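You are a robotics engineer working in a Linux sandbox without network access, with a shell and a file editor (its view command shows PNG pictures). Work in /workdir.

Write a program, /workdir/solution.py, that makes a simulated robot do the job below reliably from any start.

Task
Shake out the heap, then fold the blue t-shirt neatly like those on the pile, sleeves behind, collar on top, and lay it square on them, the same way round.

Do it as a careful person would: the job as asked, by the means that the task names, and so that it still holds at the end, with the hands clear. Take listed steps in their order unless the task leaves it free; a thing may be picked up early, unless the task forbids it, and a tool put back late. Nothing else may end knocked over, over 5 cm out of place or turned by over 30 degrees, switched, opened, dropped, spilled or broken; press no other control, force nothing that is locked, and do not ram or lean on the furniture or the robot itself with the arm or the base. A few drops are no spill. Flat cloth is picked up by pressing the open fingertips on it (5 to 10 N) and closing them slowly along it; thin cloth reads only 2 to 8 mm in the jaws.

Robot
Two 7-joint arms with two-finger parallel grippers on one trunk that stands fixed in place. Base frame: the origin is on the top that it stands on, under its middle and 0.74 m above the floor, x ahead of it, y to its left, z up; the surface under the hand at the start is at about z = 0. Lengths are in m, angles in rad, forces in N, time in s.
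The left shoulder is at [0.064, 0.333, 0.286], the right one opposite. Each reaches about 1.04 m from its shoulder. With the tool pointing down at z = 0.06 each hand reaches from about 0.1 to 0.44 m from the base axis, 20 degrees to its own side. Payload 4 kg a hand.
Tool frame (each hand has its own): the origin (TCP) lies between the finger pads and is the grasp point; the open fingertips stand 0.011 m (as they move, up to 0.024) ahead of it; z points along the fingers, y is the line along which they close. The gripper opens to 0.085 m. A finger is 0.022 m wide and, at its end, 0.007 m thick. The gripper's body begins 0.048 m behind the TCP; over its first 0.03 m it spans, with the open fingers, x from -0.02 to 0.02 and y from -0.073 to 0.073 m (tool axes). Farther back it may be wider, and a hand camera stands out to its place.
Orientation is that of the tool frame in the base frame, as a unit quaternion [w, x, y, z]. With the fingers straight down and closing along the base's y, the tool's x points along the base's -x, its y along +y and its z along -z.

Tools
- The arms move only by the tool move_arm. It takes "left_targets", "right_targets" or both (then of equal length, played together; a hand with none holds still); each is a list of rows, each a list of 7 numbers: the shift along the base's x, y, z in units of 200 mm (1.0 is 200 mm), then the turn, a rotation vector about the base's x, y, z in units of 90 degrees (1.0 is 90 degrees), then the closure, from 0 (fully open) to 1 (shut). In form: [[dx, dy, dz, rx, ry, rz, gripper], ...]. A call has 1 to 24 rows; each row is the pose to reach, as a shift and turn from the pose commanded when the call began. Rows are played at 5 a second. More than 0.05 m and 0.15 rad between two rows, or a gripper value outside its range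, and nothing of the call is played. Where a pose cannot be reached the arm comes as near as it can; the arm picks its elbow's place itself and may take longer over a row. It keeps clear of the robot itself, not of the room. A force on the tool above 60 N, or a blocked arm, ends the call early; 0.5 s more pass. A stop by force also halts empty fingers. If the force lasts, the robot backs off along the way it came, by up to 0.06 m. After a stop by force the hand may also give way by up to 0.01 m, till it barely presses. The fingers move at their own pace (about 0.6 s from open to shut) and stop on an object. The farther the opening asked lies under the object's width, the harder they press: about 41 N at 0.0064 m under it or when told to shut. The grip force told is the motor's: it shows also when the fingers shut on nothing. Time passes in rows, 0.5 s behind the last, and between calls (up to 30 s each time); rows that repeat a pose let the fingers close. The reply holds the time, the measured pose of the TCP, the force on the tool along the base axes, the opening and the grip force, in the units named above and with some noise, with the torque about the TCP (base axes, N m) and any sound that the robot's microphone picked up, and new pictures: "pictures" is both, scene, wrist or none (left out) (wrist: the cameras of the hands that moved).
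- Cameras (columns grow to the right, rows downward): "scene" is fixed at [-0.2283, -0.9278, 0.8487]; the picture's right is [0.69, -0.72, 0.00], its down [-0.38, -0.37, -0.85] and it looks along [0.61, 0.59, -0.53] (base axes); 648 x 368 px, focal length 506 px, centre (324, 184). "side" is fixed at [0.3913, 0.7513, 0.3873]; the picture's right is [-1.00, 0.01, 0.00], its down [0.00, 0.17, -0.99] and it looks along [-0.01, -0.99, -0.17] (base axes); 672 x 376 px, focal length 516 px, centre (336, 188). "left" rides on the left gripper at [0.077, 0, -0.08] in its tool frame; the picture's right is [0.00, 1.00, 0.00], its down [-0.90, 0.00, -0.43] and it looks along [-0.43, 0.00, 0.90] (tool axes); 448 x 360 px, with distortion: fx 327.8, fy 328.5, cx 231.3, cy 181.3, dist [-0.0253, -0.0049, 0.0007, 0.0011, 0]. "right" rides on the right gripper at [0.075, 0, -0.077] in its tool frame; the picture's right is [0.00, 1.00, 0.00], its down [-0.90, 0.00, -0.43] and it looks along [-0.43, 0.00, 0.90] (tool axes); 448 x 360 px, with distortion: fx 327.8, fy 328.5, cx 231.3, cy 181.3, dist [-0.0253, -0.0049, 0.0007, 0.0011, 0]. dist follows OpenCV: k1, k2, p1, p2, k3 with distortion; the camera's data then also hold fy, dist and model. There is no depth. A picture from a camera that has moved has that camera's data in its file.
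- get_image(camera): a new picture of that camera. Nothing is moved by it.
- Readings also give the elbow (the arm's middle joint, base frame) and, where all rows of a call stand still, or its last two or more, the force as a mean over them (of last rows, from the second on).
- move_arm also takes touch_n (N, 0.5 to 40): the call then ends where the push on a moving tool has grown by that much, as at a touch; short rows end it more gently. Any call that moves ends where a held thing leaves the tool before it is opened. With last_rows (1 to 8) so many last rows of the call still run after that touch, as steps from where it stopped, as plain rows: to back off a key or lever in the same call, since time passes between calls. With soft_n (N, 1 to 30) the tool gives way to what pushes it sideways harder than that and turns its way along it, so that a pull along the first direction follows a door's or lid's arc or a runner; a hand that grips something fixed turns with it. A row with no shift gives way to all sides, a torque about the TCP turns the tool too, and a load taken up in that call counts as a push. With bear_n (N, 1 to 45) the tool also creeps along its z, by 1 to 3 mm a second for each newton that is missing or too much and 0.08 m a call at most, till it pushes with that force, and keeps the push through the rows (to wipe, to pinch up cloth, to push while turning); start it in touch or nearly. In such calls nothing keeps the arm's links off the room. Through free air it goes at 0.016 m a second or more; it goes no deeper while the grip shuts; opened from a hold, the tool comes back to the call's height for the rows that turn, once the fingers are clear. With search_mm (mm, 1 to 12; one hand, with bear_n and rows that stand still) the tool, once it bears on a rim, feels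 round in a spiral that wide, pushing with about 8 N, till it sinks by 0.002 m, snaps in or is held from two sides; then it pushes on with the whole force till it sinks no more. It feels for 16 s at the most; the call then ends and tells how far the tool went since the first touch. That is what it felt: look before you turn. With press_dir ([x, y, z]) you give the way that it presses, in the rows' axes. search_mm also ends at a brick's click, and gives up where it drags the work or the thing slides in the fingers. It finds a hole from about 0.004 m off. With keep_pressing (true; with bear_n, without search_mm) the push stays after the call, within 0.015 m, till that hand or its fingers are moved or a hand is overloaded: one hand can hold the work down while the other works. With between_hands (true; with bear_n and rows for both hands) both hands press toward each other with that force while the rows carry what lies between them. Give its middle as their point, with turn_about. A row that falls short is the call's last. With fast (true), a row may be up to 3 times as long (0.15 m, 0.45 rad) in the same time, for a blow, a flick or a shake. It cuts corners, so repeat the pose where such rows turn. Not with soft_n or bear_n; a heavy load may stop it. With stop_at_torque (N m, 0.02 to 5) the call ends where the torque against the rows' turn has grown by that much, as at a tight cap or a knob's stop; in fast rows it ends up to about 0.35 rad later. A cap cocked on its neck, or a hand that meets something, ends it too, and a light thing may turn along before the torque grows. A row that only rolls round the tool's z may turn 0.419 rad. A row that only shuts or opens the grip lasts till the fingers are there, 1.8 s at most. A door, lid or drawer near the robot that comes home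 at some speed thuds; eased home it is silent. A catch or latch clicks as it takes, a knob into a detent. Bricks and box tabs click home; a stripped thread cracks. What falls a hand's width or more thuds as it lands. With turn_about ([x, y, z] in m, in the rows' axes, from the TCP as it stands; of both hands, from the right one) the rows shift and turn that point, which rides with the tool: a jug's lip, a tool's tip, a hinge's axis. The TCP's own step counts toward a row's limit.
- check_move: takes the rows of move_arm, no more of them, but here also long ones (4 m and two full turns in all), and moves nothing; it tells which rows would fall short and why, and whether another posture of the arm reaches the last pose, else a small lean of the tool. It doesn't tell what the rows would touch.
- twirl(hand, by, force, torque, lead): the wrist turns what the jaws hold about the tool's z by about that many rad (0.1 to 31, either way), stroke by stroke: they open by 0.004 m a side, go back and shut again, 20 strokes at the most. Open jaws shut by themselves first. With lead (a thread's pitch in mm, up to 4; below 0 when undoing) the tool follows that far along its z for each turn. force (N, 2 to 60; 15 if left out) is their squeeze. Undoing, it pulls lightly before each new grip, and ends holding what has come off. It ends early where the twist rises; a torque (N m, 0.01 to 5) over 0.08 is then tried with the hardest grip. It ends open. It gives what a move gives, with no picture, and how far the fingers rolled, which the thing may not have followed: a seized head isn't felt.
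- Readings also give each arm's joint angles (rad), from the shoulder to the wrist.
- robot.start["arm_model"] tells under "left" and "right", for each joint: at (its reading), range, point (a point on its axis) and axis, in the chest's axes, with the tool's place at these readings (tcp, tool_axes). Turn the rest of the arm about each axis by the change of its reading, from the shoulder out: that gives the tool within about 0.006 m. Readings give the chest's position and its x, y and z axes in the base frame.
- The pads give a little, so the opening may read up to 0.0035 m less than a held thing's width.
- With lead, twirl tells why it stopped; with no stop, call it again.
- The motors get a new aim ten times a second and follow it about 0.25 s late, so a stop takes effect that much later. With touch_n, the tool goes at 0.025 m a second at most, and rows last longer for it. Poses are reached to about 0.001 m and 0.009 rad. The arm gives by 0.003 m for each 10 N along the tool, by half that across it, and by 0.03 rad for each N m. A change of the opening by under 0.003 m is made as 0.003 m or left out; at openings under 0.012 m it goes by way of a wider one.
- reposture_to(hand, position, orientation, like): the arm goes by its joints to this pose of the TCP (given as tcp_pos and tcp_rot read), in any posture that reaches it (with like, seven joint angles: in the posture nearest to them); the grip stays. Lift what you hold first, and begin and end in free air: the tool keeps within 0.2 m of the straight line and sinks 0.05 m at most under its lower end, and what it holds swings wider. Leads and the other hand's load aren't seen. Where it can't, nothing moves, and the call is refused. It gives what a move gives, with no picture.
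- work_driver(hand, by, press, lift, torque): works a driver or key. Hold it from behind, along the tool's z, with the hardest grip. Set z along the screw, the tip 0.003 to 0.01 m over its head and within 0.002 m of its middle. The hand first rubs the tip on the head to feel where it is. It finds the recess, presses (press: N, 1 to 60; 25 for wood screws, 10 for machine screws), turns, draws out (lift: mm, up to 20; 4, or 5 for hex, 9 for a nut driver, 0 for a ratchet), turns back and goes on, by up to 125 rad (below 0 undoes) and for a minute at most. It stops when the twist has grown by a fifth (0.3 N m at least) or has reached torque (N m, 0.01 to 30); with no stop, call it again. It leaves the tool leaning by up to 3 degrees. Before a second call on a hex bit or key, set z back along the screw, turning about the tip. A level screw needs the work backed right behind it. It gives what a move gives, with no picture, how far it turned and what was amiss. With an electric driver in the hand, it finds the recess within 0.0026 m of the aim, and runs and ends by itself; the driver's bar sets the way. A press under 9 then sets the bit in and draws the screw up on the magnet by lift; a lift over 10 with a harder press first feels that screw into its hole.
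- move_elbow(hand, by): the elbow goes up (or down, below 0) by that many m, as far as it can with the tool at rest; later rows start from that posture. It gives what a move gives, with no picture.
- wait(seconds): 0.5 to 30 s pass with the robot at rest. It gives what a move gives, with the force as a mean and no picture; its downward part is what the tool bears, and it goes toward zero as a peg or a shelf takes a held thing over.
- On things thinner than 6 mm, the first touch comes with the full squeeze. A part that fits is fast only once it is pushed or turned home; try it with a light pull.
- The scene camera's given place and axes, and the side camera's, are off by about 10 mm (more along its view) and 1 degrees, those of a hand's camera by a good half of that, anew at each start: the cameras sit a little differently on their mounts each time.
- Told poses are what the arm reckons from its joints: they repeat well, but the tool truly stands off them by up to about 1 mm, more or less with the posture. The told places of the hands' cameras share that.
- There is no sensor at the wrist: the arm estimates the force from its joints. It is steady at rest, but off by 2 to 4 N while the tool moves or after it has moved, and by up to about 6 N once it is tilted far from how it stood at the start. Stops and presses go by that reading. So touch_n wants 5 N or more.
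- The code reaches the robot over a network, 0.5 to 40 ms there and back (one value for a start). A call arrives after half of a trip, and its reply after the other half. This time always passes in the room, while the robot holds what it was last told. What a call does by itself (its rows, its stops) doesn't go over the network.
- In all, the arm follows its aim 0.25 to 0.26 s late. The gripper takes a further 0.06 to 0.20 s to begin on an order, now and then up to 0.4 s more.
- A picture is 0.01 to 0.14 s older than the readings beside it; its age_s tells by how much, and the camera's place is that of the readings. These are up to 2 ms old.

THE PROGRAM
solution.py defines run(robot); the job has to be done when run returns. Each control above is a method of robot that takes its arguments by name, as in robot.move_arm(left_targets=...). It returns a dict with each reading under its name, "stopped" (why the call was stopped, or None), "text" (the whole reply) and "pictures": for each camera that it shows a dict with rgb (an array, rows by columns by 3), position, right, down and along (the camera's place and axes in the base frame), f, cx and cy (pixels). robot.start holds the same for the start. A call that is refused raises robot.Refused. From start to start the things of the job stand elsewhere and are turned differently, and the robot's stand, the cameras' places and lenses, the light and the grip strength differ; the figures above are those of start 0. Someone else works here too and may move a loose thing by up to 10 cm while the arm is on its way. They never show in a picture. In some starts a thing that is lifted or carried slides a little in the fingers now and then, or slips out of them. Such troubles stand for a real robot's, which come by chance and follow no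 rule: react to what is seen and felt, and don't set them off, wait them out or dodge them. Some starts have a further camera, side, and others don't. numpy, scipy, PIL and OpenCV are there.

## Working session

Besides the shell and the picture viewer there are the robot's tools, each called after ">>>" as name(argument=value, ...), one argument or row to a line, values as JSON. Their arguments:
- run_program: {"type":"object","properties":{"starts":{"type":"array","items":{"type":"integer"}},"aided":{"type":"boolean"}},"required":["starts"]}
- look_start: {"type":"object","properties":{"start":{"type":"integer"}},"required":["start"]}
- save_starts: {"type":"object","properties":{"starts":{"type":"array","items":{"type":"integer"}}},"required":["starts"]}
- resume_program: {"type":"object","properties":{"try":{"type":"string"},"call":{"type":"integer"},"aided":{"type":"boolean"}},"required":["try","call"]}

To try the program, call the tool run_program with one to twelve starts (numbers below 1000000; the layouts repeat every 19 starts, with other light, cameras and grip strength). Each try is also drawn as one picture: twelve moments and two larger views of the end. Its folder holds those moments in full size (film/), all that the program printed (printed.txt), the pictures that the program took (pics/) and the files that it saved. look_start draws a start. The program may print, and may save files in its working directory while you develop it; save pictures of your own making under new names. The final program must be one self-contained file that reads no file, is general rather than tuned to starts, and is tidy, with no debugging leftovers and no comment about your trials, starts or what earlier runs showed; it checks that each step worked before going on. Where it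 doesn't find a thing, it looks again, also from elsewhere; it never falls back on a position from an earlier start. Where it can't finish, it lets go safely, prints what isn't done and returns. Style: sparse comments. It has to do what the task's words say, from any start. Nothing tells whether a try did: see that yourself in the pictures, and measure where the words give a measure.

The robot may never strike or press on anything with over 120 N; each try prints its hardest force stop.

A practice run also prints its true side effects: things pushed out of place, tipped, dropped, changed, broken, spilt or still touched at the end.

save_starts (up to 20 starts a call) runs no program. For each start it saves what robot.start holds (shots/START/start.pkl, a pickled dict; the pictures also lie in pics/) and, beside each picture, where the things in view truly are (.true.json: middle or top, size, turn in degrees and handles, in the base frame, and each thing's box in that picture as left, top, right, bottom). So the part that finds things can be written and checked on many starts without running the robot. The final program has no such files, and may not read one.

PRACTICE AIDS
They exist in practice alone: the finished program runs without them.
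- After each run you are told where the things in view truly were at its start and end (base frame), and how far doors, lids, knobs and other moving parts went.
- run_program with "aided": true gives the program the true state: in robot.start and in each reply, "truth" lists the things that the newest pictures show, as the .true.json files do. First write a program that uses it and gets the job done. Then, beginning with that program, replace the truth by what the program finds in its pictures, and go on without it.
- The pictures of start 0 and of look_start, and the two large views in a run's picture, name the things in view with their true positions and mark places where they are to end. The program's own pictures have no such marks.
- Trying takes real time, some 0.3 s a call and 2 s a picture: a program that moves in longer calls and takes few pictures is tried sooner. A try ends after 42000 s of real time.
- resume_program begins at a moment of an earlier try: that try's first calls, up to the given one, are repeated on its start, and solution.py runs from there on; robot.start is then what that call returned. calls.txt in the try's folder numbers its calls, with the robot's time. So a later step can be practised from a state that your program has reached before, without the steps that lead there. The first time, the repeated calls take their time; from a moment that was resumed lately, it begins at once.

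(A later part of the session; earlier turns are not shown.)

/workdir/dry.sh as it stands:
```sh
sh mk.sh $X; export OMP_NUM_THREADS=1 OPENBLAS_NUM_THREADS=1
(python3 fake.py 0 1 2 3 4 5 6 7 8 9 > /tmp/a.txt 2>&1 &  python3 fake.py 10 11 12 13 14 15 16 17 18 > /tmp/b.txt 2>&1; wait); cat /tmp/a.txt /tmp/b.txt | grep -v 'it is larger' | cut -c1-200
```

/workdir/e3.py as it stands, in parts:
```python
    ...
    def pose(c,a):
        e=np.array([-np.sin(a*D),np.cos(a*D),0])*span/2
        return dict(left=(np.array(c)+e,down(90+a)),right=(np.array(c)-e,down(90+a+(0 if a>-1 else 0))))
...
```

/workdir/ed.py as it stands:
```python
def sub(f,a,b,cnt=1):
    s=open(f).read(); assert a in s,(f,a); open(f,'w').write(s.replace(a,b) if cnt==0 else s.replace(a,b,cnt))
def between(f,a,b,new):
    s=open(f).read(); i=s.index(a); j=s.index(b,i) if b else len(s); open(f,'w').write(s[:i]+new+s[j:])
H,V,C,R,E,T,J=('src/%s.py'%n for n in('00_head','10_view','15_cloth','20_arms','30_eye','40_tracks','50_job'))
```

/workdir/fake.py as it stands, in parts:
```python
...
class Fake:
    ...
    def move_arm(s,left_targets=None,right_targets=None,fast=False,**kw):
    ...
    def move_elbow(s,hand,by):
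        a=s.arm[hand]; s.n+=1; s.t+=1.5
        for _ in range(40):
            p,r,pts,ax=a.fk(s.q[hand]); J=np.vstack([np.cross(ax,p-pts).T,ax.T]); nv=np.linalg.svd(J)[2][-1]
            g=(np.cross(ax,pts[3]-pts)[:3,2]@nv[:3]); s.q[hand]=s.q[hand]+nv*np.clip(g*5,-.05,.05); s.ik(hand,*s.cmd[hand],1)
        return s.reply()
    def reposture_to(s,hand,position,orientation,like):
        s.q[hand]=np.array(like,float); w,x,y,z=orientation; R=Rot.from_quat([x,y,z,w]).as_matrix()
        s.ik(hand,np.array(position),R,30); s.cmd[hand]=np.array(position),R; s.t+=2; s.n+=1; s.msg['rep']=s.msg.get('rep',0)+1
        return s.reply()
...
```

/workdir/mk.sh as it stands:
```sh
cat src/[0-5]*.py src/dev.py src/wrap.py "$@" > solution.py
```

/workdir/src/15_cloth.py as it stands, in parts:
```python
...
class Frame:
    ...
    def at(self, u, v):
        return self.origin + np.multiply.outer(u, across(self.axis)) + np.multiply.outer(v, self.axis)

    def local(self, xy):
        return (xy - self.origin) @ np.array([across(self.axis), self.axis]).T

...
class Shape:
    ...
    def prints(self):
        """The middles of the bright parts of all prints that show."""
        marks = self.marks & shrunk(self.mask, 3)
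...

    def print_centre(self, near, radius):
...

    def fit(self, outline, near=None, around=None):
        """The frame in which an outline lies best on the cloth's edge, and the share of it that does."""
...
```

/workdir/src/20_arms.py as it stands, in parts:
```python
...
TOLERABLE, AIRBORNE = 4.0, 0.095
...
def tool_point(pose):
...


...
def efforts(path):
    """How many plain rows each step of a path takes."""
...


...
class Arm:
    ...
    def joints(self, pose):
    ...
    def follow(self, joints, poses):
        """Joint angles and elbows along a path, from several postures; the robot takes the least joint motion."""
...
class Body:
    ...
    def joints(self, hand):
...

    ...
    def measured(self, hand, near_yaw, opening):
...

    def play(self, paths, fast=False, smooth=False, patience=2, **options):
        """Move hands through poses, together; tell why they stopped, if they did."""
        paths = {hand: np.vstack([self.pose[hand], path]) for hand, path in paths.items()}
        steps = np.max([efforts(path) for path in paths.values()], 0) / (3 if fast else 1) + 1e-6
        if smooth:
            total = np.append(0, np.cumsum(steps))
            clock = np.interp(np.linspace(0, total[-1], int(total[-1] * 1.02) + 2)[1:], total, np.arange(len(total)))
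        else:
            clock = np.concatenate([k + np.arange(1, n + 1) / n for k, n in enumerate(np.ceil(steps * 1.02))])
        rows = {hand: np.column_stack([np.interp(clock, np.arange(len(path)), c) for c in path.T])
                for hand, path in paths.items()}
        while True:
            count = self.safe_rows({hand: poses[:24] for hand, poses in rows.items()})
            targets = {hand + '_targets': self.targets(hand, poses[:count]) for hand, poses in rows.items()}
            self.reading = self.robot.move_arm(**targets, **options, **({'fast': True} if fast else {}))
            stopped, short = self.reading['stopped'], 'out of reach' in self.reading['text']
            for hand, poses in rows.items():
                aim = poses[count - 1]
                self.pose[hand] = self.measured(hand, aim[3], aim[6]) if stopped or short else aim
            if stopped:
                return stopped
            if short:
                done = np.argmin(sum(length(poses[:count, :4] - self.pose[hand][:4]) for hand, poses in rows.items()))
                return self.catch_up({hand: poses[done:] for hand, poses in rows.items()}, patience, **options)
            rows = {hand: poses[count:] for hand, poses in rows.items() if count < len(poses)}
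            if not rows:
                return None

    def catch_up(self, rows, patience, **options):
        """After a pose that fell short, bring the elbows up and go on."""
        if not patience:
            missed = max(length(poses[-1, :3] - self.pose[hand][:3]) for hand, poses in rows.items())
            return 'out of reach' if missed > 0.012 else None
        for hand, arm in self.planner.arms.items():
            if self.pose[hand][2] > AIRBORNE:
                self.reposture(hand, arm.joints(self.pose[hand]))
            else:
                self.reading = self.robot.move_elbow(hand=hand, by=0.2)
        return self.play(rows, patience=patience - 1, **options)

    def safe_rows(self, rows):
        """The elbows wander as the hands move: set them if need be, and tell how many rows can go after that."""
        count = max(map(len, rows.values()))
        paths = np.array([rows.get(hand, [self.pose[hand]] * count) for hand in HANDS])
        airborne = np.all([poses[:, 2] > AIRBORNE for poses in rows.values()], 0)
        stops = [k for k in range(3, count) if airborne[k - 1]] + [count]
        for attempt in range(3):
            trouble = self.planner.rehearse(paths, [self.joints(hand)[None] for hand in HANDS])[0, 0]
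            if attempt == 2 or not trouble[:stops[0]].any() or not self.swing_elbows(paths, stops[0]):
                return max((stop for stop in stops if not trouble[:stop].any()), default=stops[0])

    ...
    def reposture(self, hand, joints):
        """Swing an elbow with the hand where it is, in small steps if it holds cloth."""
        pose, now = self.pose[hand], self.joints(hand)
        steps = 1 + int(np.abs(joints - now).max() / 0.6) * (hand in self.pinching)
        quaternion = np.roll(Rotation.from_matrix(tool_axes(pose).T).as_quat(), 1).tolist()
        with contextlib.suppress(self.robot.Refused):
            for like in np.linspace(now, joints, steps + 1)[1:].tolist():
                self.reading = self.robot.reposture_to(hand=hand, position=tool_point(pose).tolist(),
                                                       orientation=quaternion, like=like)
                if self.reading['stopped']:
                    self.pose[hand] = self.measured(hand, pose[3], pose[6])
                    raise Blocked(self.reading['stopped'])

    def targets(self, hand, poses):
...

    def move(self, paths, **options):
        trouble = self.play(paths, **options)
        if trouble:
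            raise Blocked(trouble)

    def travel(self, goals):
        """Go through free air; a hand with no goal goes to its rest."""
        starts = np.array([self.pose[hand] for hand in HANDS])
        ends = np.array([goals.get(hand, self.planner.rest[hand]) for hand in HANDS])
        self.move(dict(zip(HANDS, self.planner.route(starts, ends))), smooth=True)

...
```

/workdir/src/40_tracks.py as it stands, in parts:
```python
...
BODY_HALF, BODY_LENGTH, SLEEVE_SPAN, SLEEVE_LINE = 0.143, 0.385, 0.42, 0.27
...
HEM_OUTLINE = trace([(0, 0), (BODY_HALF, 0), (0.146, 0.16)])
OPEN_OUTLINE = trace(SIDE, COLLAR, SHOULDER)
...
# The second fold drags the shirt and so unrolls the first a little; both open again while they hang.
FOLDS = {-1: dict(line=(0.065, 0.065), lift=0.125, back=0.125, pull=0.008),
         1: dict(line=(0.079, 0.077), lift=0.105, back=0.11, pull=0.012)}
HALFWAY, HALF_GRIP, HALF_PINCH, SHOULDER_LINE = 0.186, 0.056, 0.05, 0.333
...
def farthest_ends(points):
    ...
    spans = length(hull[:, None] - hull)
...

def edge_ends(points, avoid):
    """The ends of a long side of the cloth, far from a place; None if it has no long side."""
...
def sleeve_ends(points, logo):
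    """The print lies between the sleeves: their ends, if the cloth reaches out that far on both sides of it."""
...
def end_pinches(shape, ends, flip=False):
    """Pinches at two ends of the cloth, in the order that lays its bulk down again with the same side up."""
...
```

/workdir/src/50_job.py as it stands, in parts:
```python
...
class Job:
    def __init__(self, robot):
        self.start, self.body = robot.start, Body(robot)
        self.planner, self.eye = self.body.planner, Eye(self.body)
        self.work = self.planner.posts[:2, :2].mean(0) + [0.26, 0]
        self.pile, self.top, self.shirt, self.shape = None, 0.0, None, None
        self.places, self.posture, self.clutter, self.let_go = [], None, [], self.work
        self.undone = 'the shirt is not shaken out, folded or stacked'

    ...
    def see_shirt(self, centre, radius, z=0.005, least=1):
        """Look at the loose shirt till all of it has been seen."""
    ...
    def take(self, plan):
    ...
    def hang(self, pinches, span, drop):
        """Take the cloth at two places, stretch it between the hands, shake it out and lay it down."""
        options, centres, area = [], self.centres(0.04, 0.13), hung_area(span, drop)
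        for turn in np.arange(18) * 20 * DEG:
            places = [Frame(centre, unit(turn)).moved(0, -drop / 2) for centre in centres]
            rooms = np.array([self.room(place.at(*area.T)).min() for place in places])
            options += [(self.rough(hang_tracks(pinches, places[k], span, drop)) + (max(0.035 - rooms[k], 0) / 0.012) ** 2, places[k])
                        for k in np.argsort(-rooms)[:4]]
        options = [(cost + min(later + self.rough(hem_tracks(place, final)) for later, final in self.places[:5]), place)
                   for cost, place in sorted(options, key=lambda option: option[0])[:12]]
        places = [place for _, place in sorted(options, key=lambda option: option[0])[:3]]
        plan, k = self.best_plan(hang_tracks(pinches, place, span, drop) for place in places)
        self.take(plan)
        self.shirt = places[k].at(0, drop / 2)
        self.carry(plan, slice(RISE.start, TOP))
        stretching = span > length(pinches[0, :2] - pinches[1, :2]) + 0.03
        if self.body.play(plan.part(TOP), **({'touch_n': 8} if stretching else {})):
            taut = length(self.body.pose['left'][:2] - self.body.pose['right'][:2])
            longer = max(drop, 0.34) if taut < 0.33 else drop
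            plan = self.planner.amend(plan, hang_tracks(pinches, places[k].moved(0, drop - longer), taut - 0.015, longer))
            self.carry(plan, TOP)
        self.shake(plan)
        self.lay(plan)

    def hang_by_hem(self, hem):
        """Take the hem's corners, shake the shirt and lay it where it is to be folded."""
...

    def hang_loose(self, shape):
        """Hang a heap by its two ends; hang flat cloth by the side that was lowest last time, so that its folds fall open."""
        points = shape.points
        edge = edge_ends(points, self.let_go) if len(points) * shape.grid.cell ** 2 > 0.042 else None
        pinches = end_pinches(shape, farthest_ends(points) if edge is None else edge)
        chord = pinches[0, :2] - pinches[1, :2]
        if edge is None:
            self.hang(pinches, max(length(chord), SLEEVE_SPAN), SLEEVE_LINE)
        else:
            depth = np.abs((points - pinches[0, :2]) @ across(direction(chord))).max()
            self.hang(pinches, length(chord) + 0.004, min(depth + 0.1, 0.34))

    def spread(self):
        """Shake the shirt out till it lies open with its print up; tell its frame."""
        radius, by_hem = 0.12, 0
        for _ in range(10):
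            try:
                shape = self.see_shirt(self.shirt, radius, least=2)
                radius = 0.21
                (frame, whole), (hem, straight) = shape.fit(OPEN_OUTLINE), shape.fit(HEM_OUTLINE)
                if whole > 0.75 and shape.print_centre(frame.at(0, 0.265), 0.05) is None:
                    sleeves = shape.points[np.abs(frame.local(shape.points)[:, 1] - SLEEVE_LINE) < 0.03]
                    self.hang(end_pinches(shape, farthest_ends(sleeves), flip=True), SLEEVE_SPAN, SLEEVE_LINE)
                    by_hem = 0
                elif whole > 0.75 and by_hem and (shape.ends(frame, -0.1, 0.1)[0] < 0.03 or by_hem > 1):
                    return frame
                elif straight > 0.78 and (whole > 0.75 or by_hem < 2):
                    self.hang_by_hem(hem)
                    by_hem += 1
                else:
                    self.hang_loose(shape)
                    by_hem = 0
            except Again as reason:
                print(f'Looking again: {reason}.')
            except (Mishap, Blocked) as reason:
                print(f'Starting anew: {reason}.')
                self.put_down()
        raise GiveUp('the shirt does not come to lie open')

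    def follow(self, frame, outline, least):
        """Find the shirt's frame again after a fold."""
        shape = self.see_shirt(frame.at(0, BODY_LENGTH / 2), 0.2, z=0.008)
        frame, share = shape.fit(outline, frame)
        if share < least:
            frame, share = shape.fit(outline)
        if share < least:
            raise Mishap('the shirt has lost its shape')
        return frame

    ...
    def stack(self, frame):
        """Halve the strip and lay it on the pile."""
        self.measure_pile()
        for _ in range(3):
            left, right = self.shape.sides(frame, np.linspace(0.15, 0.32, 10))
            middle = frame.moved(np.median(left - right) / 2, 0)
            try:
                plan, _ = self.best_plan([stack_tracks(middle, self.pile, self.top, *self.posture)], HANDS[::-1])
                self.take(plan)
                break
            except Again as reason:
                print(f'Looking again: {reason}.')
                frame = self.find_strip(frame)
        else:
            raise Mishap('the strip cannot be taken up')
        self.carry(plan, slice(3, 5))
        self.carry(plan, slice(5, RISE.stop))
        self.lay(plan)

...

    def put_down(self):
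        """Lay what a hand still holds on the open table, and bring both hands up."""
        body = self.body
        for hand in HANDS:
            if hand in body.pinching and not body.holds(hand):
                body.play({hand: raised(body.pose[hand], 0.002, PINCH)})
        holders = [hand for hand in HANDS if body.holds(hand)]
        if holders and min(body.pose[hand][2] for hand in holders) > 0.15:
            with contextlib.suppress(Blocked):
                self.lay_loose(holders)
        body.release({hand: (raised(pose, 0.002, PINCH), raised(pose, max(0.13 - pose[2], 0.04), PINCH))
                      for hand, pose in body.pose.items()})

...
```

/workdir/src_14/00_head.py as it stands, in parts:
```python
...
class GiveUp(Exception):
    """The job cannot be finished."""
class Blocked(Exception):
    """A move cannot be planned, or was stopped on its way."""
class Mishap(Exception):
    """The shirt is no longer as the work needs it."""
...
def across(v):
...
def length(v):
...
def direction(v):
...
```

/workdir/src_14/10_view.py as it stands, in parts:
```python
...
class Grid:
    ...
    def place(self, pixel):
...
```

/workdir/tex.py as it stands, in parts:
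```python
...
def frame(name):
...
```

```bash
cd /workdir; cat t31.py; cat t22.py t23.py t15.py t21.py; cat runs/014_start571/log.txt | grep -v '^#' | cut -c1-220
```

```text
from lib import *
ims=[];lab=[]
for r in sys.argv[1:]:
    L=load(r); names=list(dict.fromkeys(l['name'] for l in L if l['cam']=='right' and l['name'].startswith(('s1','s2','down'))))
    for n in names:
        V=views(r,n,L); g=Grid((0,-.45),(.7,.25),.002); S=Shape(V,g,.005); P=logpile(r); S.without(P.at(*((PILE_HALF+.012)*[[1,1],[1,-1],[-1,-1],[-1,1]]).T))
        pt=S.patches(S.mask,.006)
        if not pt: continue
        S.keep(pt[0]); lg=S.prints(); e=sleeve_ends(S.points,lg[0]) if lg else None
        c=g.xy[pt[0]].mean(0); g=Grid.around(c,.27,.54/310); im=np.zeros(g.shape+(3,),'f4')
        for v in V[::-1]:
            a,ok=v.from_above(g,.005); im[ok]=a[ok]
        im=np.ascontiguousarray(np.clip(im,0,255).astype('u1')[:310,:310,::-1]); t=''
        if e is not None:
            pp=end_pinches(S,e); t='%.3f %.3f'%(length(e-lg[0]).min(),length(pp[0,:2]-pp[1,:2]))
            for p,col in zip(pp[:,:2],((0,0,255),(0,255,0))): cv2.circle(im,tuple(g.pixel(p).astype(int)),5,col,2)
        ims.append(np.ascontiguousarray(im[::-1])); lab.append(n+' '+t)
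cv2.imwrite('v/a.png',mont(ims,6,lab))
from lib import *
np.set_printoptions(precision=0)
def sh(V,c,z,P=None):
    S=Shape(V,Grid.around(c,.3,.002),z)
    if P: S.without(P.at(*((PILE_HALF+.012)*[[1,1],[1,-1],[-1,-1],[-1,1]]).T))
    return S.keep(S.patches(S.mask,.006)[0])
def frames(r):
    return [Frame(A(list(map(float,m[1].split()))),unit(float(m[2])*DEG)) for l in open(f'runs/{r}/log.txt') for m in [re.match(r'FRAME \[(.*)\] (\S+)',l)] if m]
if __name__=='__main__':
  for r in sys.argv[1:]:
    L=load(r); P=pile(L,r); F=frames(r); rows=A([.02,.1,.186,.27,.33])
    if len(F)<3: continue
    print(r)
    for name,f in(('side0',F[1]),('side1',F[2])):
        S=sh(views(r,name,L),f.at(0,.19),.01,P); l,rr=S.sides(f,rows); print('  ',name,'L',l*1e3,'R',rr*1e3,'W',(l+rr)*1e3,'ends',S.ends(f,-.07,-.03)*1e3,S.ends(f,.03,.07)*1e3)
    V=views(r,'end',L)
    if V:
        S=sh(V,P.origin,.055); l,rr=S.sides(P,A([-.08,-.04,0,.04,.07])); print('   end   L',l*1e3,'R',rr*1e3,'W',(l+rr)*1e3,'ends',S.ends(P,-.02,.02)*1e3,S.ends(P,-.1,.1)*1e3,'print',P.local(S.print_centre(P.origin,.08))*1e3)
from lib import *
ims=[];lab=[]
for r in sys.argv[1:]:
    L=load(r); P=pile(L,r); V=views(r,'end',L)
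    if not V: continue
    M=A([-across(P.axis),P.axis]); c=P.origin
    g=Grid((-.15,-.15),(.15,.15),.001); g.xy=c+g.xy@M
    im,ok=V[0].from_above(g,.055); im=np.ascontiguousarray(np.clip(im,0,255).astype('u1')[::-1,:,::-1])
    cv2.rectangle(im,(60,50),(240,250),(0,255,255),1); ims.append(im); lab.append(r[9:])
    for cam in('scene','side'):
        S=[l for l in L if l['name']=='end' and l['cam']==cam]; im=np.zeros((300,300,3),'u1')
        if S:
            v=View(S[0]['pic']); q3=np.append(c,.04); q=v.project(q3); R=.16*v.focal[0]/np.linalg.norm(q3-v.position); k=150/R
            im=cv2.warpAffine(v.rgb[:,:,::-1].copy(),np.array([[k,0,150-k*q[0]],[0,k,150-k*q[1]]]),(300,300),flags=cv2.INTER_CUBIC)
        ims.append(im); lab.append(cam)
cv2.imwrite('v/a.png',mont(ims,6,lab))
import sys,pickle,numpy as np,show,cv2
from show import *
from mont import mont
A=np.array
ims=[];lab=[]
for r in sys.argv[1:]:
    L=load(r); 
    P=[t for l in L for t in l['truth'] or [] if t['name']=='folded blue t-shirt']; p=max(P[:4],key=lambda t:t['centre'][2])
    c=A(p['centre'][:2]); ax=unit((p['yaw']+90)*DEG); M=A([-across(ax),ax])
    T=[t for l in L if l['name']=='end' for t in l['truth'] or [] if t['name']=='blue t-shirt'][-1]
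    f=lambda q:((A(q)[...,:2]-c)@M.T*1000).round().astype(int).tolist()
    print(r,'corners',f(T['corners']),'own',f(T['own_corners']),'neck',f(T['neck']),'top',T['top_z'],{k:v for k,v in T.items() if k not in('name','corners','own_corners','neck','top_z','box','centre')})
    S=[l for l in L if l['name']=='end' and l['cam']=='right']
    for l in S[:1]:
        g=Grid((-.15,-.15),(.15,.15),.001); g.xy=c+g.xy@M
        im,ok=View(l['pic']).from_above(g,.055); im=np.ascontiguousarray(np.clip(im,0,255).astype('u1')[::-1,:,::-1])
        cv2.rectangle(im,(60,50),(240,250),(0,255,255),1); ims.append(im); lab.append(r[9:])
    for cam in('scene','side'):
        S=[l for l in L if l['name']=='end' and l['cam']==cam]; im=np.zeros((300,300,3),'u1')
        if S:
            v=View(S[0]['pic']); q3=np.append(c,.04); q=v.project(q3); R=.16*v.focal[0]/np.linalg.norm(q3-v.position); k=150/R
            im=cv2.warpAffine(v.rgb[:,:,::-1].copy(),np.array([[k,0,150-k*q[0]],[0,k,150-k*q[1]]]),(300,300),flags=cv2.INTER_CUBIC)
        ims.append(im); lab.append(cam)
print(p)
cv2.imwrite('v/a.png',mont(ims,6,lab))
from lib import *
ims=[];lab=[]
for r in sys.argv[1:]:
    L=load(r); P=pile(L,r)
    for cam in('scene','side'):
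      for name in('endup','endheld','end'):
        S=[l for l in L if l['name']==name and l['cam']==cam]
        if not S: continue
        v=View(S[-1]['pic']); q3=np.append(P.at(0,.03),.11); q=v.project(q3); R=.2*v.focal[0]/np.linalg.norm(q3-v.position); k=150/R
        if not(0<q[0]<v.rgb.shape[1] and 0<q[1]<v.rgb.shape[0]-10): continue
        ims.append(cv2.warpAffine(v.rgb[:,:,::-1].copy(),np.array([[k,0,150-k*q[0]],[0,k,150-k*q[1]]]),(300,300),flags=cv2.INTER_CUBIC)); lab.append(r[9:]+' '+name+' '+cam)
cv2.imwrite('v/a.png',mont(ims,6,lab))
FIT PILE_OUTLINE [ 0.361 -0.29 ] 56.4 0.78
SURVEY cpu 0.4 [ 0.361 -0.29 ] 56.4 [0.416 0.031] (array([0.713, 0.701]), np.float64(0.453)) []
FIT PILE_OUTLINE [ 0.366 -0.295] 56.3 1.00
PILE cpu 0.4 [ 0.366 -0.295] 56.3 0.043139257316447 [ 0.004 -0.001 -0.    -0.002 -0.006 -0.   ]
PLACES cpu 1.1 [10. 10.] [('17.7', '[ 0.356 -0.107] 120.0'), ('22.1', '[ 0.31  -0.156] 105.0'), ('30.1', '[ 0.26  -0.133] 90.0'), ('47.4', '[ 0.097 -0.   ] 0.0')]
SEEN cpu 0.2 [0.425 0.03 ] area 0.0266 [ 0.004 -0.001 -0.    -0.002 -0.006 -0.   ]
FIT OPEN_OUTLINE None 0.00
FIT HEM_OUTLINE [ 0.367 -0.033] -12.8 0.21
ACTION s1
HANG [0.326 0.061 0.526 0.035] 0.42 0.27
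PLAN cpu 0.7 0 ('right', 'left') strain 5.3 cost 7.2
MOVED False
SEEN cpu 0.4 [0.235 0.059] area 0.0855 [ 0.004 -0.001  0.    -0.001 -0.005 -0.   ]
FIT OPEN_OUTLINE [0.459 0.073] -177.2 0.58
FIT HEM_OUTLINE [ 0.256 -0.084] 98.8 1.00
ACTION s2
PLAN cpu 0.2 0 ('left', 'right') strain 0.2 cost 0.8
MOVED False
SEEN cpu 0.4 [0.264 0.068] area 0.1113 [ 0.004 -0.002  0.    -0.    -0.005 -0.   ]
FIT OPEN_OUTLINE [ 0.355 -0.099] 119.0 1.00
FIT HEM_OUTLINE [ 0.35  -0.096] 117.4 1.00
ACTION side0
FRAME [ 0.355 -0.099] 119.0
PLAN cpu 0.1 0 ('right', 'left') strain 0.0 cost 0.4
MOVED False
SEEN cpu 0.2 [0.252 0.056] area 0.0803 [ 0.004 -0.002  0.    -0.    -0.005 -0.   ]
FIT LEFT_OUTLINE [ 0.385 -0.088] 119.3 1.00
ACTION side1
FRAME [ 0.385 -0.088] 119.3
PLAN cpu 0.1 0 ('right', 'left') strain 0.0 cost 0.9
MOVED False
SEEN cpu 0.2 [0.267 0.059] area 0.0565 [ 0.004 -0.002  0.    -0.    -0.005 -0.   ]
ACTION end
FRAME [ 0.362 -0.105] 119.9
FIT PILE_OUTLINE [ 0.366 -0.295] 56.4 1.00
PILE cpu 0.1 [ 0.366 -0.295] 56.4 0.043139257316447 [ 0.004 -0.002  0.    -0.    -0.005 -0.   ]
PLAN cpu 0.3 0 ('right', 'left') strain 0.0 cost 0.4
MOVED False
FAULTS []
```

```bash
cd /workdir; cat > /tmp/e.py <<'EOF'
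from ed import *
between(J,"    def hang_loose(self, shape):","    def follow(self, frame",'''    def hang_loose(self, shape, by_sleeves):
        """Hang the cloth by its sleeves or its two ends, or if it lies flat by the side that was lowest last time."""
        points, logos = shape.points, shape.prints()
        ends = sleeve_ends(points, logos[0]) if logos and by_sleeves else None
        flat = ends is None and len(points) * shape.grid.cell ** 2 > 0.042
        edge = edge_ends(points, self.let_go) if flat else None
        if edge is None:
            pinches = end_pinches(shape, farthest_ends(points) if ends is None else ends)
            self.hang(pinches, max(length(pinches[0, :2] - pinches[1, :2]), SLEEVE_SPAN), SLEEVE_LINE)
        else:
            pinches = end_pinches(shape, edge)
            chord = pinches[0, :2] - pinches[1, :2]
            depth = np.abs((points - pinches[0, :2]) @ across(direction(chord))).max()
            self.hang(pinches, length(chord) + 0.004, min(depth + 0.1, 0.34))

    def spread(self):
        """Shake the shirt out till it lies open with its print up; tell its frame."""
        radius, by_hem, loose = 0.12, 0, 0
        while self.rounds:
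            self.rounds -= 1
            try:
                shape = self.see_shirt(self.shirt, radius, least=2)
                radius = 0.21
                (frame, whole), (hem, straight) = shape.fit(OPEN_OUTLINE), shape.fit(HEM_OUTLINE)
                if whole > 0.75 and shape.print_centre(frame.at(0, 0.265), 0.05) is None:
                    sleeves = shape.points[np.abs(frame.local(shape.points)[:, 1] - SLEEVE_LINE) < 0.03]
                    self.hang(end_pinches(shape, farthest_ends(sleeves), flip=True), SLEEVE_SPAN, SLEEVE_LINE)
                    by_hem = 0
                elif whole > 0.75 and by_hem and (shape.ends(frame, -0.1, 0.1)[0] < 0.03 or by_hem > 1):
                    return frame
                elif straight > 0.78 and (whole > 0.75 or by_hem < 2):
                    self.hang_by_hem(hem)
                    by_hem += 1
                else:
                    self.hang_loose(shape, by_sleeves=loose % 3 < 2)
                    by_hem, loose = 0, loose + 1
            except Again as reason:
                print(f'Looking again: {reason}.')
            except (Mishap, Blocked) as reason:
                self.recover(reason)
        raise GiveUp('the shirt does not come to lie open')

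''')
sub(J,"""        self.places, self.posture, self.clutter, self.let_go = [], None, [], self.work
""","""        self.places, self.place, self.posture, self.clutter = [], None, None, []
        self.let_go, self.rounds = self.work, 16
""")
sub(J,"""        self.take(plan)
        self.shirt = places[k][1].at(0, BODY_LENGTH / 2)
""","""        self.take(plan)
        self.place = places[k][1]
        self.shirt = self.place.at(0, BODY_LENGTH / 2)
""")
sub(J,"""                print(f'Starting anew: {reason}.')
                self.put_down()
                continue
""","""                self.recover(reason)
                continue
""")
sub(J,"""    def put_down(self):
""","""    def recover(self, reason):
        \"\"\"Free the hands for a new start; where the arms were blocked, another place is preferred from now on.\"\"\"
        print(f'Starting anew: {reason}.')
        if isinstance(reason, Blocked):
            self.places = sorted(((cost + 15 * (place is self.place), place) for cost, place in self.places),
                                 key=lambda option: option[0])
        self.place = None
        self.put_down()

    def put_down(self):
""")
sub(J,"raise Mishap('the strip cannot be taken up')","raise Blocked('the strip cannot be taken up')")
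sub(T,"line=(0.065, 0.065)","line=(0.064, 0.066)")
sub(T,"line=(0.079, 0.077)","line=(0.073, 0.077)")
sub(R,"""        with contextlib.suppress(self.robot.Refused):
            for like in np.linspace(now, joints, steps + 1)[1:].tolist():
                self.reading = self.robot.reposture_to(hand=hand, position=tool_point(pose).tolist(),
                                                       orientation=quaternion, like=like)
                if self.reading['stopped']:
                    self.pose[hand] = self.measured(hand, pose[3], pose[6])
                    raise Blocked(self.reading['stopped'])
""","""        with contextlib.suppress(self.robot.Refused):
            for like in np.linspace(now, joints, steps + 1)[1:].tolist():
                self.reading = self.robot.reposture_to(hand=hand, position=tool_point(pose).tolist(),
                                                       orientation=quaternion, like=like)
                if self.reading['stopped']:
                    self.pose[hand] = self.measured(hand, pose[3], pose[6])
                    raise Blocked(self.reading['stopped'])
""")
between(R,"    def play(self, paths","    def catch_up(",'''    def play(self, paths, **options):
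        """Move hands through poses, together; tell why they stopped, if they did."""
        try:
            self.move(paths, **options)
        except Blocked as reason:
            return str(reason)
        return None

    def move(self, paths, fast=False, smooth=False, patience=2, **options):
        paths = {hand: np.vstack([self.pose[hand], path]) for hand, path in paths.items()}
        steps = np.max([efforts(path) for path in paths.values()], 0) / (3 if fast else 1) + 1e-6
        if smooth:
            total = np.append(0, np.cumsum(steps))
            clock = np.interp(np.linspace(0, total[-1], int(total[-1] * 1.02) + 2)[1:], total, np.arange(len(total)))
        else:
            clock = np.concatenate([k + np.arange(1, n + 1) / n for k, n in enumerate(np.ceil(steps * 1.02))])
        rows = {hand: np.column_stack([np.interp(clock, np.arange(len(path)), c) for c in path.T])
                for hand, path in paths.items()}
        while rows:
            count = self.safe_rows({hand: poses[:24] for hand, poses in rows.items()})
            targets = {hand + '_targets': self.targets(hand, poses[:count]) for hand, poses in rows.items()}
            self.reading = self.robot.move_arm(**targets, **options, **({'fast': True} if fast else {}))
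            stopped, short = self.reading['stopped'], 'out of reach' in self.reading['text']
            for hand, poses in rows.items():
                aim = poses[count - 1]
                self.pose[hand] = self.measured(hand, aim[3], aim[6]) if stopped or short else aim
            if stopped:
                raise Blocked(stopped)
            if short:
                done = np.argmin(sum(length(poses[:count, :4] - self.pose[hand][:4]) for hand, poses in rows.items()))
                self.catch_up({hand: poses[done:] for hand, poses in rows.items()}, patience, **options)
                return
            rows = {hand: poses[count:] for hand, poses in rows.items() if count < len(poses)}

''')
between(R,"    def catch_up(","    def safe_rows(",'''    def catch_up(self, rows, patience, **options):
        """After a pose that fell short, bring the elbows up and go on."""
        if patience:
            for hand, arm in self.planner.arms.items():
                if self.pose[hand][2] > AIRBORNE:
                    self.reposture(hand, arm.joints(self.pose[hand]))
                else:
                    self.reading = self.robot.move_elbow(hand=hand, by=0.2)
            self.move(rows, patience=patience - 1, **options)
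        elif max(length(poses[-1, :3] - self.pose[hand][:3]) for hand, poses in rows.items()) > 0.012:
            raise Blocked('a pose is out of reach')

''')
between(R,"    def move(self, paths, **options):","    def travel(","")
EOF
PYTHONPATH=. python3 /tmp/e.py && sh dry.sh
```

```text
0 0 sim 165 s cpu 12 {'gap': (0.019, 105), 'rep': 11} ['0.0', '0.0', '0.0', '0.8', '0.2']
1 1 sim 140 s cpu 7 {'rep': 5, 'gap': (0.016, 42), 'lwall': (0.106, 39)} ['1.0', '3.1', '0.0', '0.0', '0.0']
2 2 sim 138 s cpu 7 {'rep': 5, 'gap': (0.016, 94), 'lwall': (0.106, 66)} ['0.9', '0.5', '0.0', '0.0', '0.1']
3 3 sim 151 s cpu 10 {'rep': 6, 'gap': (0.016, 51)} ['0.0', '0.1', '0.0', '0.0', '0.2']
4 4 sim 162 s cpu 10 {'rep': 7, 'gap': (0.014, 94), 'lwall': (0.108, 55)} ['0.0', '0.3', '0.0', '0.0', '0.2']
5 5 sim 143 s cpu 7 {'rep': 6, 'gap': (0.014, 89), 'lwall': (0.107, 30)} ['0.5', '0.5', '0.0', '0.0', '0.0']
Starting anew: the hands cannot follow the way that the cloth must go.
Starting anew: the hands cannot follow the way that the cloth must go.
Starting anew: the hands cannot follow the way that the cloth must go.
Stopped: the folds do not hold.
Not done: the shirt is not stacked.
6 6 sim 572 s cpu 29 {'rep': 66, 'gap': (0.007, 80), 'rj7': (0.73, 57), 'rwall': (0.083, 57)} ['13.9', '3.2', '0.0', '0.0', '7.8', '3.2', '0.0', '0.0', '7.8', '3.2', '0.0', '0.0']
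7 7 sim 149 s cpu 12 {'rep': 7, 'gap': (0.018, 17), 'lwall': (0.104, 39)} ['0.0', '0.1', '0.0', '0.8', '0.1']
8 8 sim 150 s cpu 9 {'gap': (0.002, 96), 'rep': 7, 'lwall': (0.107, 32)} ['0.1', '0.4', '0.0', '0.0', '0.0']
9 9 sim 135 s cpu 7 {'gap': (0.012, 91), 'lwall': (0.102, 24), 'rep': 2} ['0.1', '0.4', '0.0', '0.0', '0.2']
10 10 sim 147 s cpu 7 {'rep': 8, 'gap': (0.012, 100), 'lwall': (0.108, 30)} ['0.3', '0.5', '0.0', '0.0', '0.2']
11 11 sim 135 s cpu 8 {'gap': (0.032, 16), 'lwall': (0.106, 16), 'rep': 3} ['0.0', '0.5', '0.0', '0.0', '0.1']
12 12 sim 163 s cpu 11 {'rep': 7, 'gap': (0.008, 97), 'lwall': (0.102, 70)} ['0.4', '0.2', '0.0', '0.0', '0.0']
13 13 sim 128 s cpu 9 {'gap': (0.032, 88), 'lwall': (0.106, 24), 'rep': 1} ['0.0', '1.0', '0.0', '0.0', '0.0']
14 14 sim 139 s cpu 8 {'gap': (0.015, 92), 'lwall': (0.109, 19), 'rep': 3} ['0.0', '0.4', '0.0', '0.0', '0.2']
15 15 sim 192 s cpu 14 {'gap': (0.073, 74), 'rep': 11} ['0.5', '0.1', '0.0', '0.1', '0.3']
16 16 sim 139 s cpu 10 {'rep': 4, 'gap': (0.013, 93)} ['0.0', '0.5', '0.0', '0.0', '0.1']
17 17 sim 134 s cpu 8 {'rep': 4, 'gap': (0.011, 94), 'lwall': (0.101, 28)} ['0.0', '0.4', '0.0', '0.0', '0.1']
18 18 sim 164 s cpu 14 {'gap': (0.023, 98), 'rep': 8} ['0.0', '0.1', '0.0', '0.1', '0.7']
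```

>>> run_program(
  starts=[589,590,592,593,596,597,598,601,604,605,606,607],
  aided=true,
)

```text
start 589: the program ran to its end; ended at 196 s after 102 calls; force stops 0; side effects: none; picture: runs/015_start589/film.png
truly, at the start (base frame, m): blue t-shirt middle [0.473, -0.26, 0.034], its own corners (two of the hem, then the upper outer ends) [[0.379, -0.24, 0.002], [0.455, -0.294, 0.001], [0.518, -0.349, 0.001], [0.475, -0.156, 0.001]], the middle of its top edge [0.579, -0.256, 0.009], 24% lying open; folded blue t-shirt middle [0.261, -0.486, 0.03], turned -77.0 degrees; folded blue t-shirt middle [0.254, -0.479, 0.01], turned -80.0 degrees
truly, at the end (base frame, m): blue t-shirt middle [0.248, -0.484, 0.058], its own corners (two of the hem, then the upper outer ends) [[0.287, -0.373, 0.047], [0.316, -0.516, 0.045], [0.296, -0.485, 0.043], [0.276, -0.464, 0.06]], the middle of its top edge [0.356, -0.462, 0.042], 29% lying open; folded blue t-shirt middle [0.261, -0.486, 0.03], turned -77.0 degrees; folded blue t-shirt middle [0.254, -0.479, 0.01], turned -80.0 degrees
truly, parts that move: dispatch carton front flap turns from -90 (shut) to 60 (open) degrees: 6 at the start, 6 to 6 on the way, 6 at the end; dispatch carton left flap turns from -90 (shut) to 60 (open) degrees: 7 at the start, 7 to 7 on the way, 7 at the end
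The shirt lies folded on the pile.

start 590: the program ran to its end; ended at 191 s after 111 calls; force stops 0; side effects: none; picture: runs/015_start590/film.png
truly, at the start (base frame, m): blue t-shirt middle [0.431, 0.029, 0.034], its own corners (two of the hem, then the upper outer ends) [[0.374, -0.048, 0.002], [0.454, -0.001, 0.001], [0.53, 0.033, 0.001], [0.337, 0.074, 0.001]], the middle of its top edge [0.471, 0.127, 0.009], 23% lying open; folded blue t-shirt middle [0.365, -0.295, 0.03], turned -33.0 degrees; folded blue t-shirt middle [0.355, -0.295, 0.01], turned -35.0 degrees
truly, at the end (base frame, m): blue t-shirt middle [0.365, -0.303, 0.057], its own corners (two of the hem, then the upper outer ends) [[0.38, -0.225, 0.049], [0.432, -0.255, 0.051], [0.373, -0.269, 0.047], [0.389, -0.273, 0.056]], the middle of its top edge [0.426, -0.217, 0.042], 28% lying open; folded blue t-shirt middle [0.365, -0.295, 0.03], turned -33.0 degrees; folded blue t-shirt middle [0.355, -0.295, 0.01], turned -35.0 degrees
Starting anew: a pose is out of reach.
The shirt lies folded on the pile.

start 592: the program ran to its end; ended at 198 s after 107 calls; force stops 0; side effects: none; picture: runs/015_start592/film.png
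truly, at the start (base frame, m): blue t-shirt middle [0.455, 0.024, 0.034], its own corners (two of the hem, then the upper outer ends) [[0.363, -0.001, 0.002], [0.455, -0.014, 0.001], [0.536, -0.034, 0.001], [0.41, 0.119, 0.001]], the middle of its top edge [0.548, 0.076, 0.009], 24% lying open; folded blue t-shirt middle [0.253, -0.228, 0.03], turned -85.0 degrees; folded blue t-shirt middle [0.247, -0.223, 0.01], turned -88.0 degrees
truly, at the end (base frame, m): blue t-shirt middle [0.244, -0.232, 0.054], its own corners (two of the hem, then the upper outer ends) [[0.318, -0.203, 0.054], [0.315, -0.275, 0.051], [0.296, -0.242, 0.046], [0.292, -0.225, 0.048]], the middle of its top edge [0.342, -0.226, 0.044], 29% lying open; folded blue t-shirt middle [0.253, -0.228, 0.03], turned -85.0 degrees; folded blue t-shirt middle [0.247, -0.223, 0.01], turned -88.0 degrees
truly, parts that move: dispatch carton front flap turns from -90 (shut) to 60 (open) degrees: 6 at the start, 6 to 6 on the way, 6 at the end; dispatch carton left flap turns from -90 (shut) to 60 (open) degrees: 7 at the start, 7 to 7 on the way, 7 at the end
The shirt lies folded on the pile.

start 593: the program ran to its end; ended at 174 s after 97 calls; force stops 0; side effects: none; picture: runs/015_start593/film.png
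truly, at the start (base frame, m): blue t-shirt middle [0.501, -0.142, 0.034], its own corners (two of the hem, then the upper outer ends) [[0.44, -0.216, 0.002], [0.522, -0.173, 0.001], [0.6, -0.142, 0.001], [0.409, -0.092, 0.001]], the middle of its top edge [0.545, -0.045, 0.009], 23% lying open; folded blue t-shirt middle [0.347, -0.482, 0.03], turned -55.0 degrees; folded blue t-shirt middle [0.338, -0.483, 0.01], turned -57.0 degrees
truly, at the end (base frame, m): blue t-shirt middle [0.337, -0.487, 0.056], its own corners (two of the hem, then the upper outer ends) [[0.371, -0.406, 0.049], [0.427, -0.466, 0.045], [0.366, -0.46, 0.049], [0.359, -0.457, 0.066]], the middle of its top edge [0.409, -0.431, 0.042], 27% lying open; folded blue t-shirt middle [0.347, -0.482, 0.03], turned -55.0 degrees; folded blue t-shirt middle [0.338, -0.483, 0.01], turned -57.0 degrees; dispatch carton front flap middle [0.438, -0.763, -0.03], turned to 6.0 degrees (shut -90.0, open 60.0)
truly, parts that move: dispatch carton front flap turns from -90 (shut) to 60 (open) degrees: 6 at the start, 6 to 6 on the way, 6 at the end
The shirt lies folded on the pile.

start 596: the program ran to its end; ended at 264 s after 133 calls; force stops 0; side effects: none; picture: runs/015_start596/film.png
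truly, at the start (base frame, m): blue t-shirt middle [0.573, -0.176, 0.034], its own corners (two of the hem, then the upper outer ends) [[0.547, -0.268, 0.002], [0.606, -0.197, 0.001], [0.665, -0.138, 0.001], [0.469, -0.167, 0.001]], the middle of its top edge [0.577, -0.07, 0.009], 24% lying open; folded blue t-shirt middle [0.507, -0.487, 0.03], turned -67.0 degrees; folded blue t-shirt middle [0.497, -0.489, 0.01], turned -70.0 degrees
truly, at the end (base frame, m): blue t-shirt middle [0.497, -0.488, 0.057], its own corners (two of the hem, then the upper outer ends) [[0.541, -0.379, 0.045], [0.59, -0.511, 0.044], [0.541, -0.484, 0.048], [0.525, -0.473, 0.048]], the middle of its top edge [0.586, -0.454, 0.042], 29% lying open
truly, parts that move: dispatch carton front flap turns from -90 (shut) to 60 (open) degrees: 6 at the start, 6 to 6 on the way, 6 at the end
Not done: the shirt lies on the pile, but it is larger than those on the pile.

start 597: the program ran to its end; ended at 189 s after 110 calls; force stops 0; side effects: none; picture: runs/015_start597/film.png
truly, at the start (base frame, m): blue t-shirt middle [0.352, 0.001, 0.034], its own corners (two of the hem, then the upper outer ends) [[0.305, -0.082, 0.002], [0.379, -0.027, 0.001], [0.451, 0.016, 0.001], [0.253, 0.035, 0.001]], the middle of its top edge [0.381, 0.103, 0.009], 24% lying open; folded blue t-shirt middle [0.322, -0.396, 0.03], turned -67.0 degrees; folded blue t-shirt middle [0.312, -0.397, 0.01], turned -69.0 degrees
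truly, at the end (base frame, m): blue t-shirt middle [0.312, -0.399, 0.056], its own corners (two of the hem, then the upper outer ends) [[0.366, -0.325, 0.065], [0.393, -0.425, 0.045], [0.357, -0.407, 0.046], [0.35, -0.378, 0.045]], the middle of its top edge [0.399, -0.358, 0.042], 28% lying open; folded blue t-shirt middle [0.322, -0.396, 0.03], turned -67.0 degrees; folded blue t-shirt middle [0.312, -0.397, 0.01], turned -69.0 degrees; dispatch carton front flap middle [0.368, -0.693, -0.03], turned to 6.0 degrees (shut -90.0, open 60.0)
truly, parts that move: dispatch carton front flap turns from -90 (shut) to 60 (open) degrees: 6 at the start, 6 to 6 on the way, 6 at the end
The shirt lies folded on the pile.

start 598: the program ran to its end; ended at 183 s after 100 calls; force stops 0; side effects: none; picture: runs/015_start598/film.png
truly, at the start (base frame, m): blue t-shirt middle [0.442, -0.035, 0.034], its own corners (two of the hem, then the upper outer ends) [[0.366, -0.093, 0.002], [0.456, -0.071, 0.001], [0.539, -0.059, 0.001], [0.364, 0.035, 0.001]], the middle of its top edge [0.508, 0.048, 0.009], 24% lying open; folded blue t-shirt middle [0.401, -0.299, 0.03], turned -43.0 degrees; folded blue t-shirt middle [0.394, -0.3, 0.01], turned -45.0 degrees
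truly, at the end (base frame, m): blue t-shirt middle [0.396, -0.308, 0.056], its own corners (two of the hem, then the upper outer ends) [[0.416, -0.212, 0.06], [0.464, -0.298, 0.051], [0.438, -0.297, 0.056], [0.423, -0.273, 0.045]], the middle of its top edge [0.464, -0.236, 0.042], 28% lying open; folded blue t-shirt middle [0.401, -0.299, 0.03], turned -43.0 degrees; folded blue t-shirt middle [0.394, -0.3, 0.01], turned -45.0 degrees
The shirt lies folded on the pile.

start 601: the program ran to its end; ended at 213 s after 109 calls; force stops 0; side effects: none; picture: runs/015_start601/film.png
truly, at the start (base frame, m): blue t-shirt middle [0.577, -0.098, 0.034], its own corners (two of the hem, then the upper outer ends) [[0.52, -0.176, 0.002], [0.6, -0.129, 0.001], [0.676, -0.094, 0.001], [0.482, -0.053, 0.001]], the middle of its top edge [0.617, 0.0, 0.009], 24% lying open; folded blue t-shirt middle [0.546, -0.478, 0.03], turned -52.0 degrees; folded blue t-shirt middle [0.538, -0.479, 0.01], turned -55.0 degrees
truly, at the end (base frame, m): blue t-shirt middle [0.54, -0.481, 0.057], its own corners (two of the hem, then the upper outer ends) [[0.567, -0.39, 0.044], [0.622, -0.483, 0.047], [0.567, -0.466, 0.049], [0.567, -0.429, 0.049]], the middle of its top edge [0.622, -0.421, 0.042], 28% lying open; folded blue t-shirt middle [0.538, -0.479, 0.01], turned -55.0 degrees
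truly, parts that move: dispatch carton front flap turns from -90 (shut) to 60 (open) degrees: 6 at the start, 6 to 6 on the way, 6 at the end
The shirt lies folded on the pile.

start 604: the program ran to its end; ended at 202 s after 106 calls; force stops 0; side effects: none; picture: runs/015_start604/film.png
truly, at the start (base frame, m): blue t-shirt middle [0.529, -0.434, 0.034], its own corners (two of the hem, then the upper outer ends) [[0.434, -0.443, 0.002], [0.522, -0.472, 0.001], [0.598, -0.506, 0.001], [0.501, -0.334, 0.001]], the middle of its top edge [0.63, -0.399, 0.009], 24% lying open; folded blue t-shirt middle [0.248, -0.586, 0.03], turned -121.0 degrees; folded blue t-shirt middle [0.239, -0.576, 0.01], turned -123.0 degrees
truly, at the end (base frame, m): blue t-shirt middle [0.245, -0.577, 0.057], its own corners (two of the hem, then the upper outer ends) [[0.335, -0.573, 0.047], [0.268, -0.638, 0.045], [0.264, -0.626, 0.047], [0.309, -0.608, 0.042]], the middle of its top edge [0.331, -0.638, 0.042], 30% lying open; folded blue t-shirt middle [0.248, -0.586, 0.03], turned -121.0 degrees; folded blue t-shirt middle [0.239, -0.576, 0.01], turned -123.0 degrees
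truly, parts that move: dispatch carton front flap turns from -90 (shut) to 60 (open) degrees: 6 at the start, 6 to 6 on the way, 6 at the end; dispatch carton left flap turns from -90 (shut) to 60 (open) degrees: 7 at the start, 7 to 7 on the way, 7 at the end
The shirt lies folded on the pile.

start 605: the program ran to its end; ended at 176 s after 100 calls; force stops 0; side effects: none; picture: runs/015_start605/film.png
truly, at the start (base frame, m): blue t-shirt middle [0.535, -0.112, 0.034], its own corners (two of the hem, then the upper outer ends) [[0.459, -0.171, 0.002], [0.549, -0.147, 0.001], [0.632, -0.135, 0.001], [0.456, -0.043, 0.001]], the middle of its top edge [0.6, -0.028, 0.009], 24% lying open; folded blue t-shirt middle [0.426, -0.424, 0.03], turned -43.0 degrees; folded blue t-shirt middle [0.419, -0.424, 0.01], turned -46.0 degrees
truly, at the end (base frame, m): blue t-shirt middle [0.424, -0.43, 0.057], its own corners (two of the hem, then the upper outer ends) [[0.45, -0.347, 0.05], [0.514, -0.407, 0.046], [0.446, -0.4, 0.046], [0.444, -0.374, 0.057]], the middle of its top edge [0.497, -0.365, 0.043], 27% lying open; folded blue t-shirt middle [0.426, -0.424, 0.03], turned -43.0 degrees; folded blue t-shirt middle [0.419, -0.424, 0.01], turned -46.0 degrees
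The shirt lies folded on the pile.

start 606: the program ran to its end; ended at 351 s after 190 calls; force stops 0; side effects: none; picture: runs/015_start606/film.png
truly, at the start (base frame, m): blue t-shirt middle [0.52, -0.075, 0.034], its own corners (two of the hem, then the upper outer ends) [[0.464, -0.153, 0.002], [0.543, -0.105, 0.001], [0.619, -0.069, 0.001], [0.425, -0.031, 0.001]], the middle of its top edge [0.558, 0.024, 0.009], 24% lying open; folded blue t-shirt middle [0.444, -0.336, 0.03], turned -45.0 degrees; folded blue t-shirt middle [0.437, -0.336, 0.01], turned -47.0 degrees
truly, at the end (base frame, m): blue t-shirt middle [0.442, -0.344, 0.056], its own corners (two of the hem, then the upper outer ends) [[0.46, -0.261, 0.058], [0.513, -0.336, 0.048], [0.481, -0.318, 0.05], [0.46, -0.3, 0.046]], the middle of its top edge [0.509, -0.266, 0.042], 29% lying open; folded blue t-shirt middle [0.448, -0.338, 0.03], turned -44.0 degrees; folded blue t-shirt middle [0.441, -0.339, 0.01], turned -47.0 degrees
Starting anew: a pose is out of reach.
The shirt lies folded on the pile.

start 607: the program ran to its end; ended at 245 s after 125 calls; force stops 0; side effects: none; picture: runs/015_start607/film.png
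truly, at the start (base frame, m): blue t-shirt middle [0.456, -0.262, 0.034], its own corners (two of the hem, then the upper outer ends) [[0.361, -0.269, 0.002], [0.448, -0.3, 0.001], [0.524, -0.336, 0.001], [0.43, -0.161, 0.001]], the middle of its top edge [0.557, -0.229, 0.009], 24% lying open; folded blue t-shirt middle [0.15, -0.515, 0.03], turned -70.0 degrees; folded blue t-shirt middle [0.141, -0.509, 0.01], turned -73.0 degrees
truly, at the end (base frame, m): blue t-shirt middle [0.142, -0.515, 0.054], its own corners (two of the hem, then the upper outer ends) [[0.195, -0.401, 0.057], [0.246, -0.546, 0.046], [0.183, -0.485, 0.048], [0.173, -0.503, 0.055]], the middle of its top edge [0.229, -0.472, 0.043], 31% lying open; folded blue t-shirt middle [0.15, -0.515, 0.03], turned -70.0 degrees; folded blue t-shirt middle [0.141, -0.509, 0.01], turned -73.0 degrees; dispatch carton front flap middle [-0.03, -0.75, -0.03], turned to 6.0 degrees (shut -90.0, open 60.0)
truly, parts that move: dispatch carton front flap turns from -90 (shut) to 60 (open) degrees: 6 at the start, 6 to 6 on the way, 6 at the end; dispatch carton left flap turns from -90 (shut) to 60 (open) degrees: 7 at the start, 7 to 7 on the way, 7 at the end
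Not done: the shirt lies on the pile, but it is larger than those on the pile and it is not square on the pile.
```

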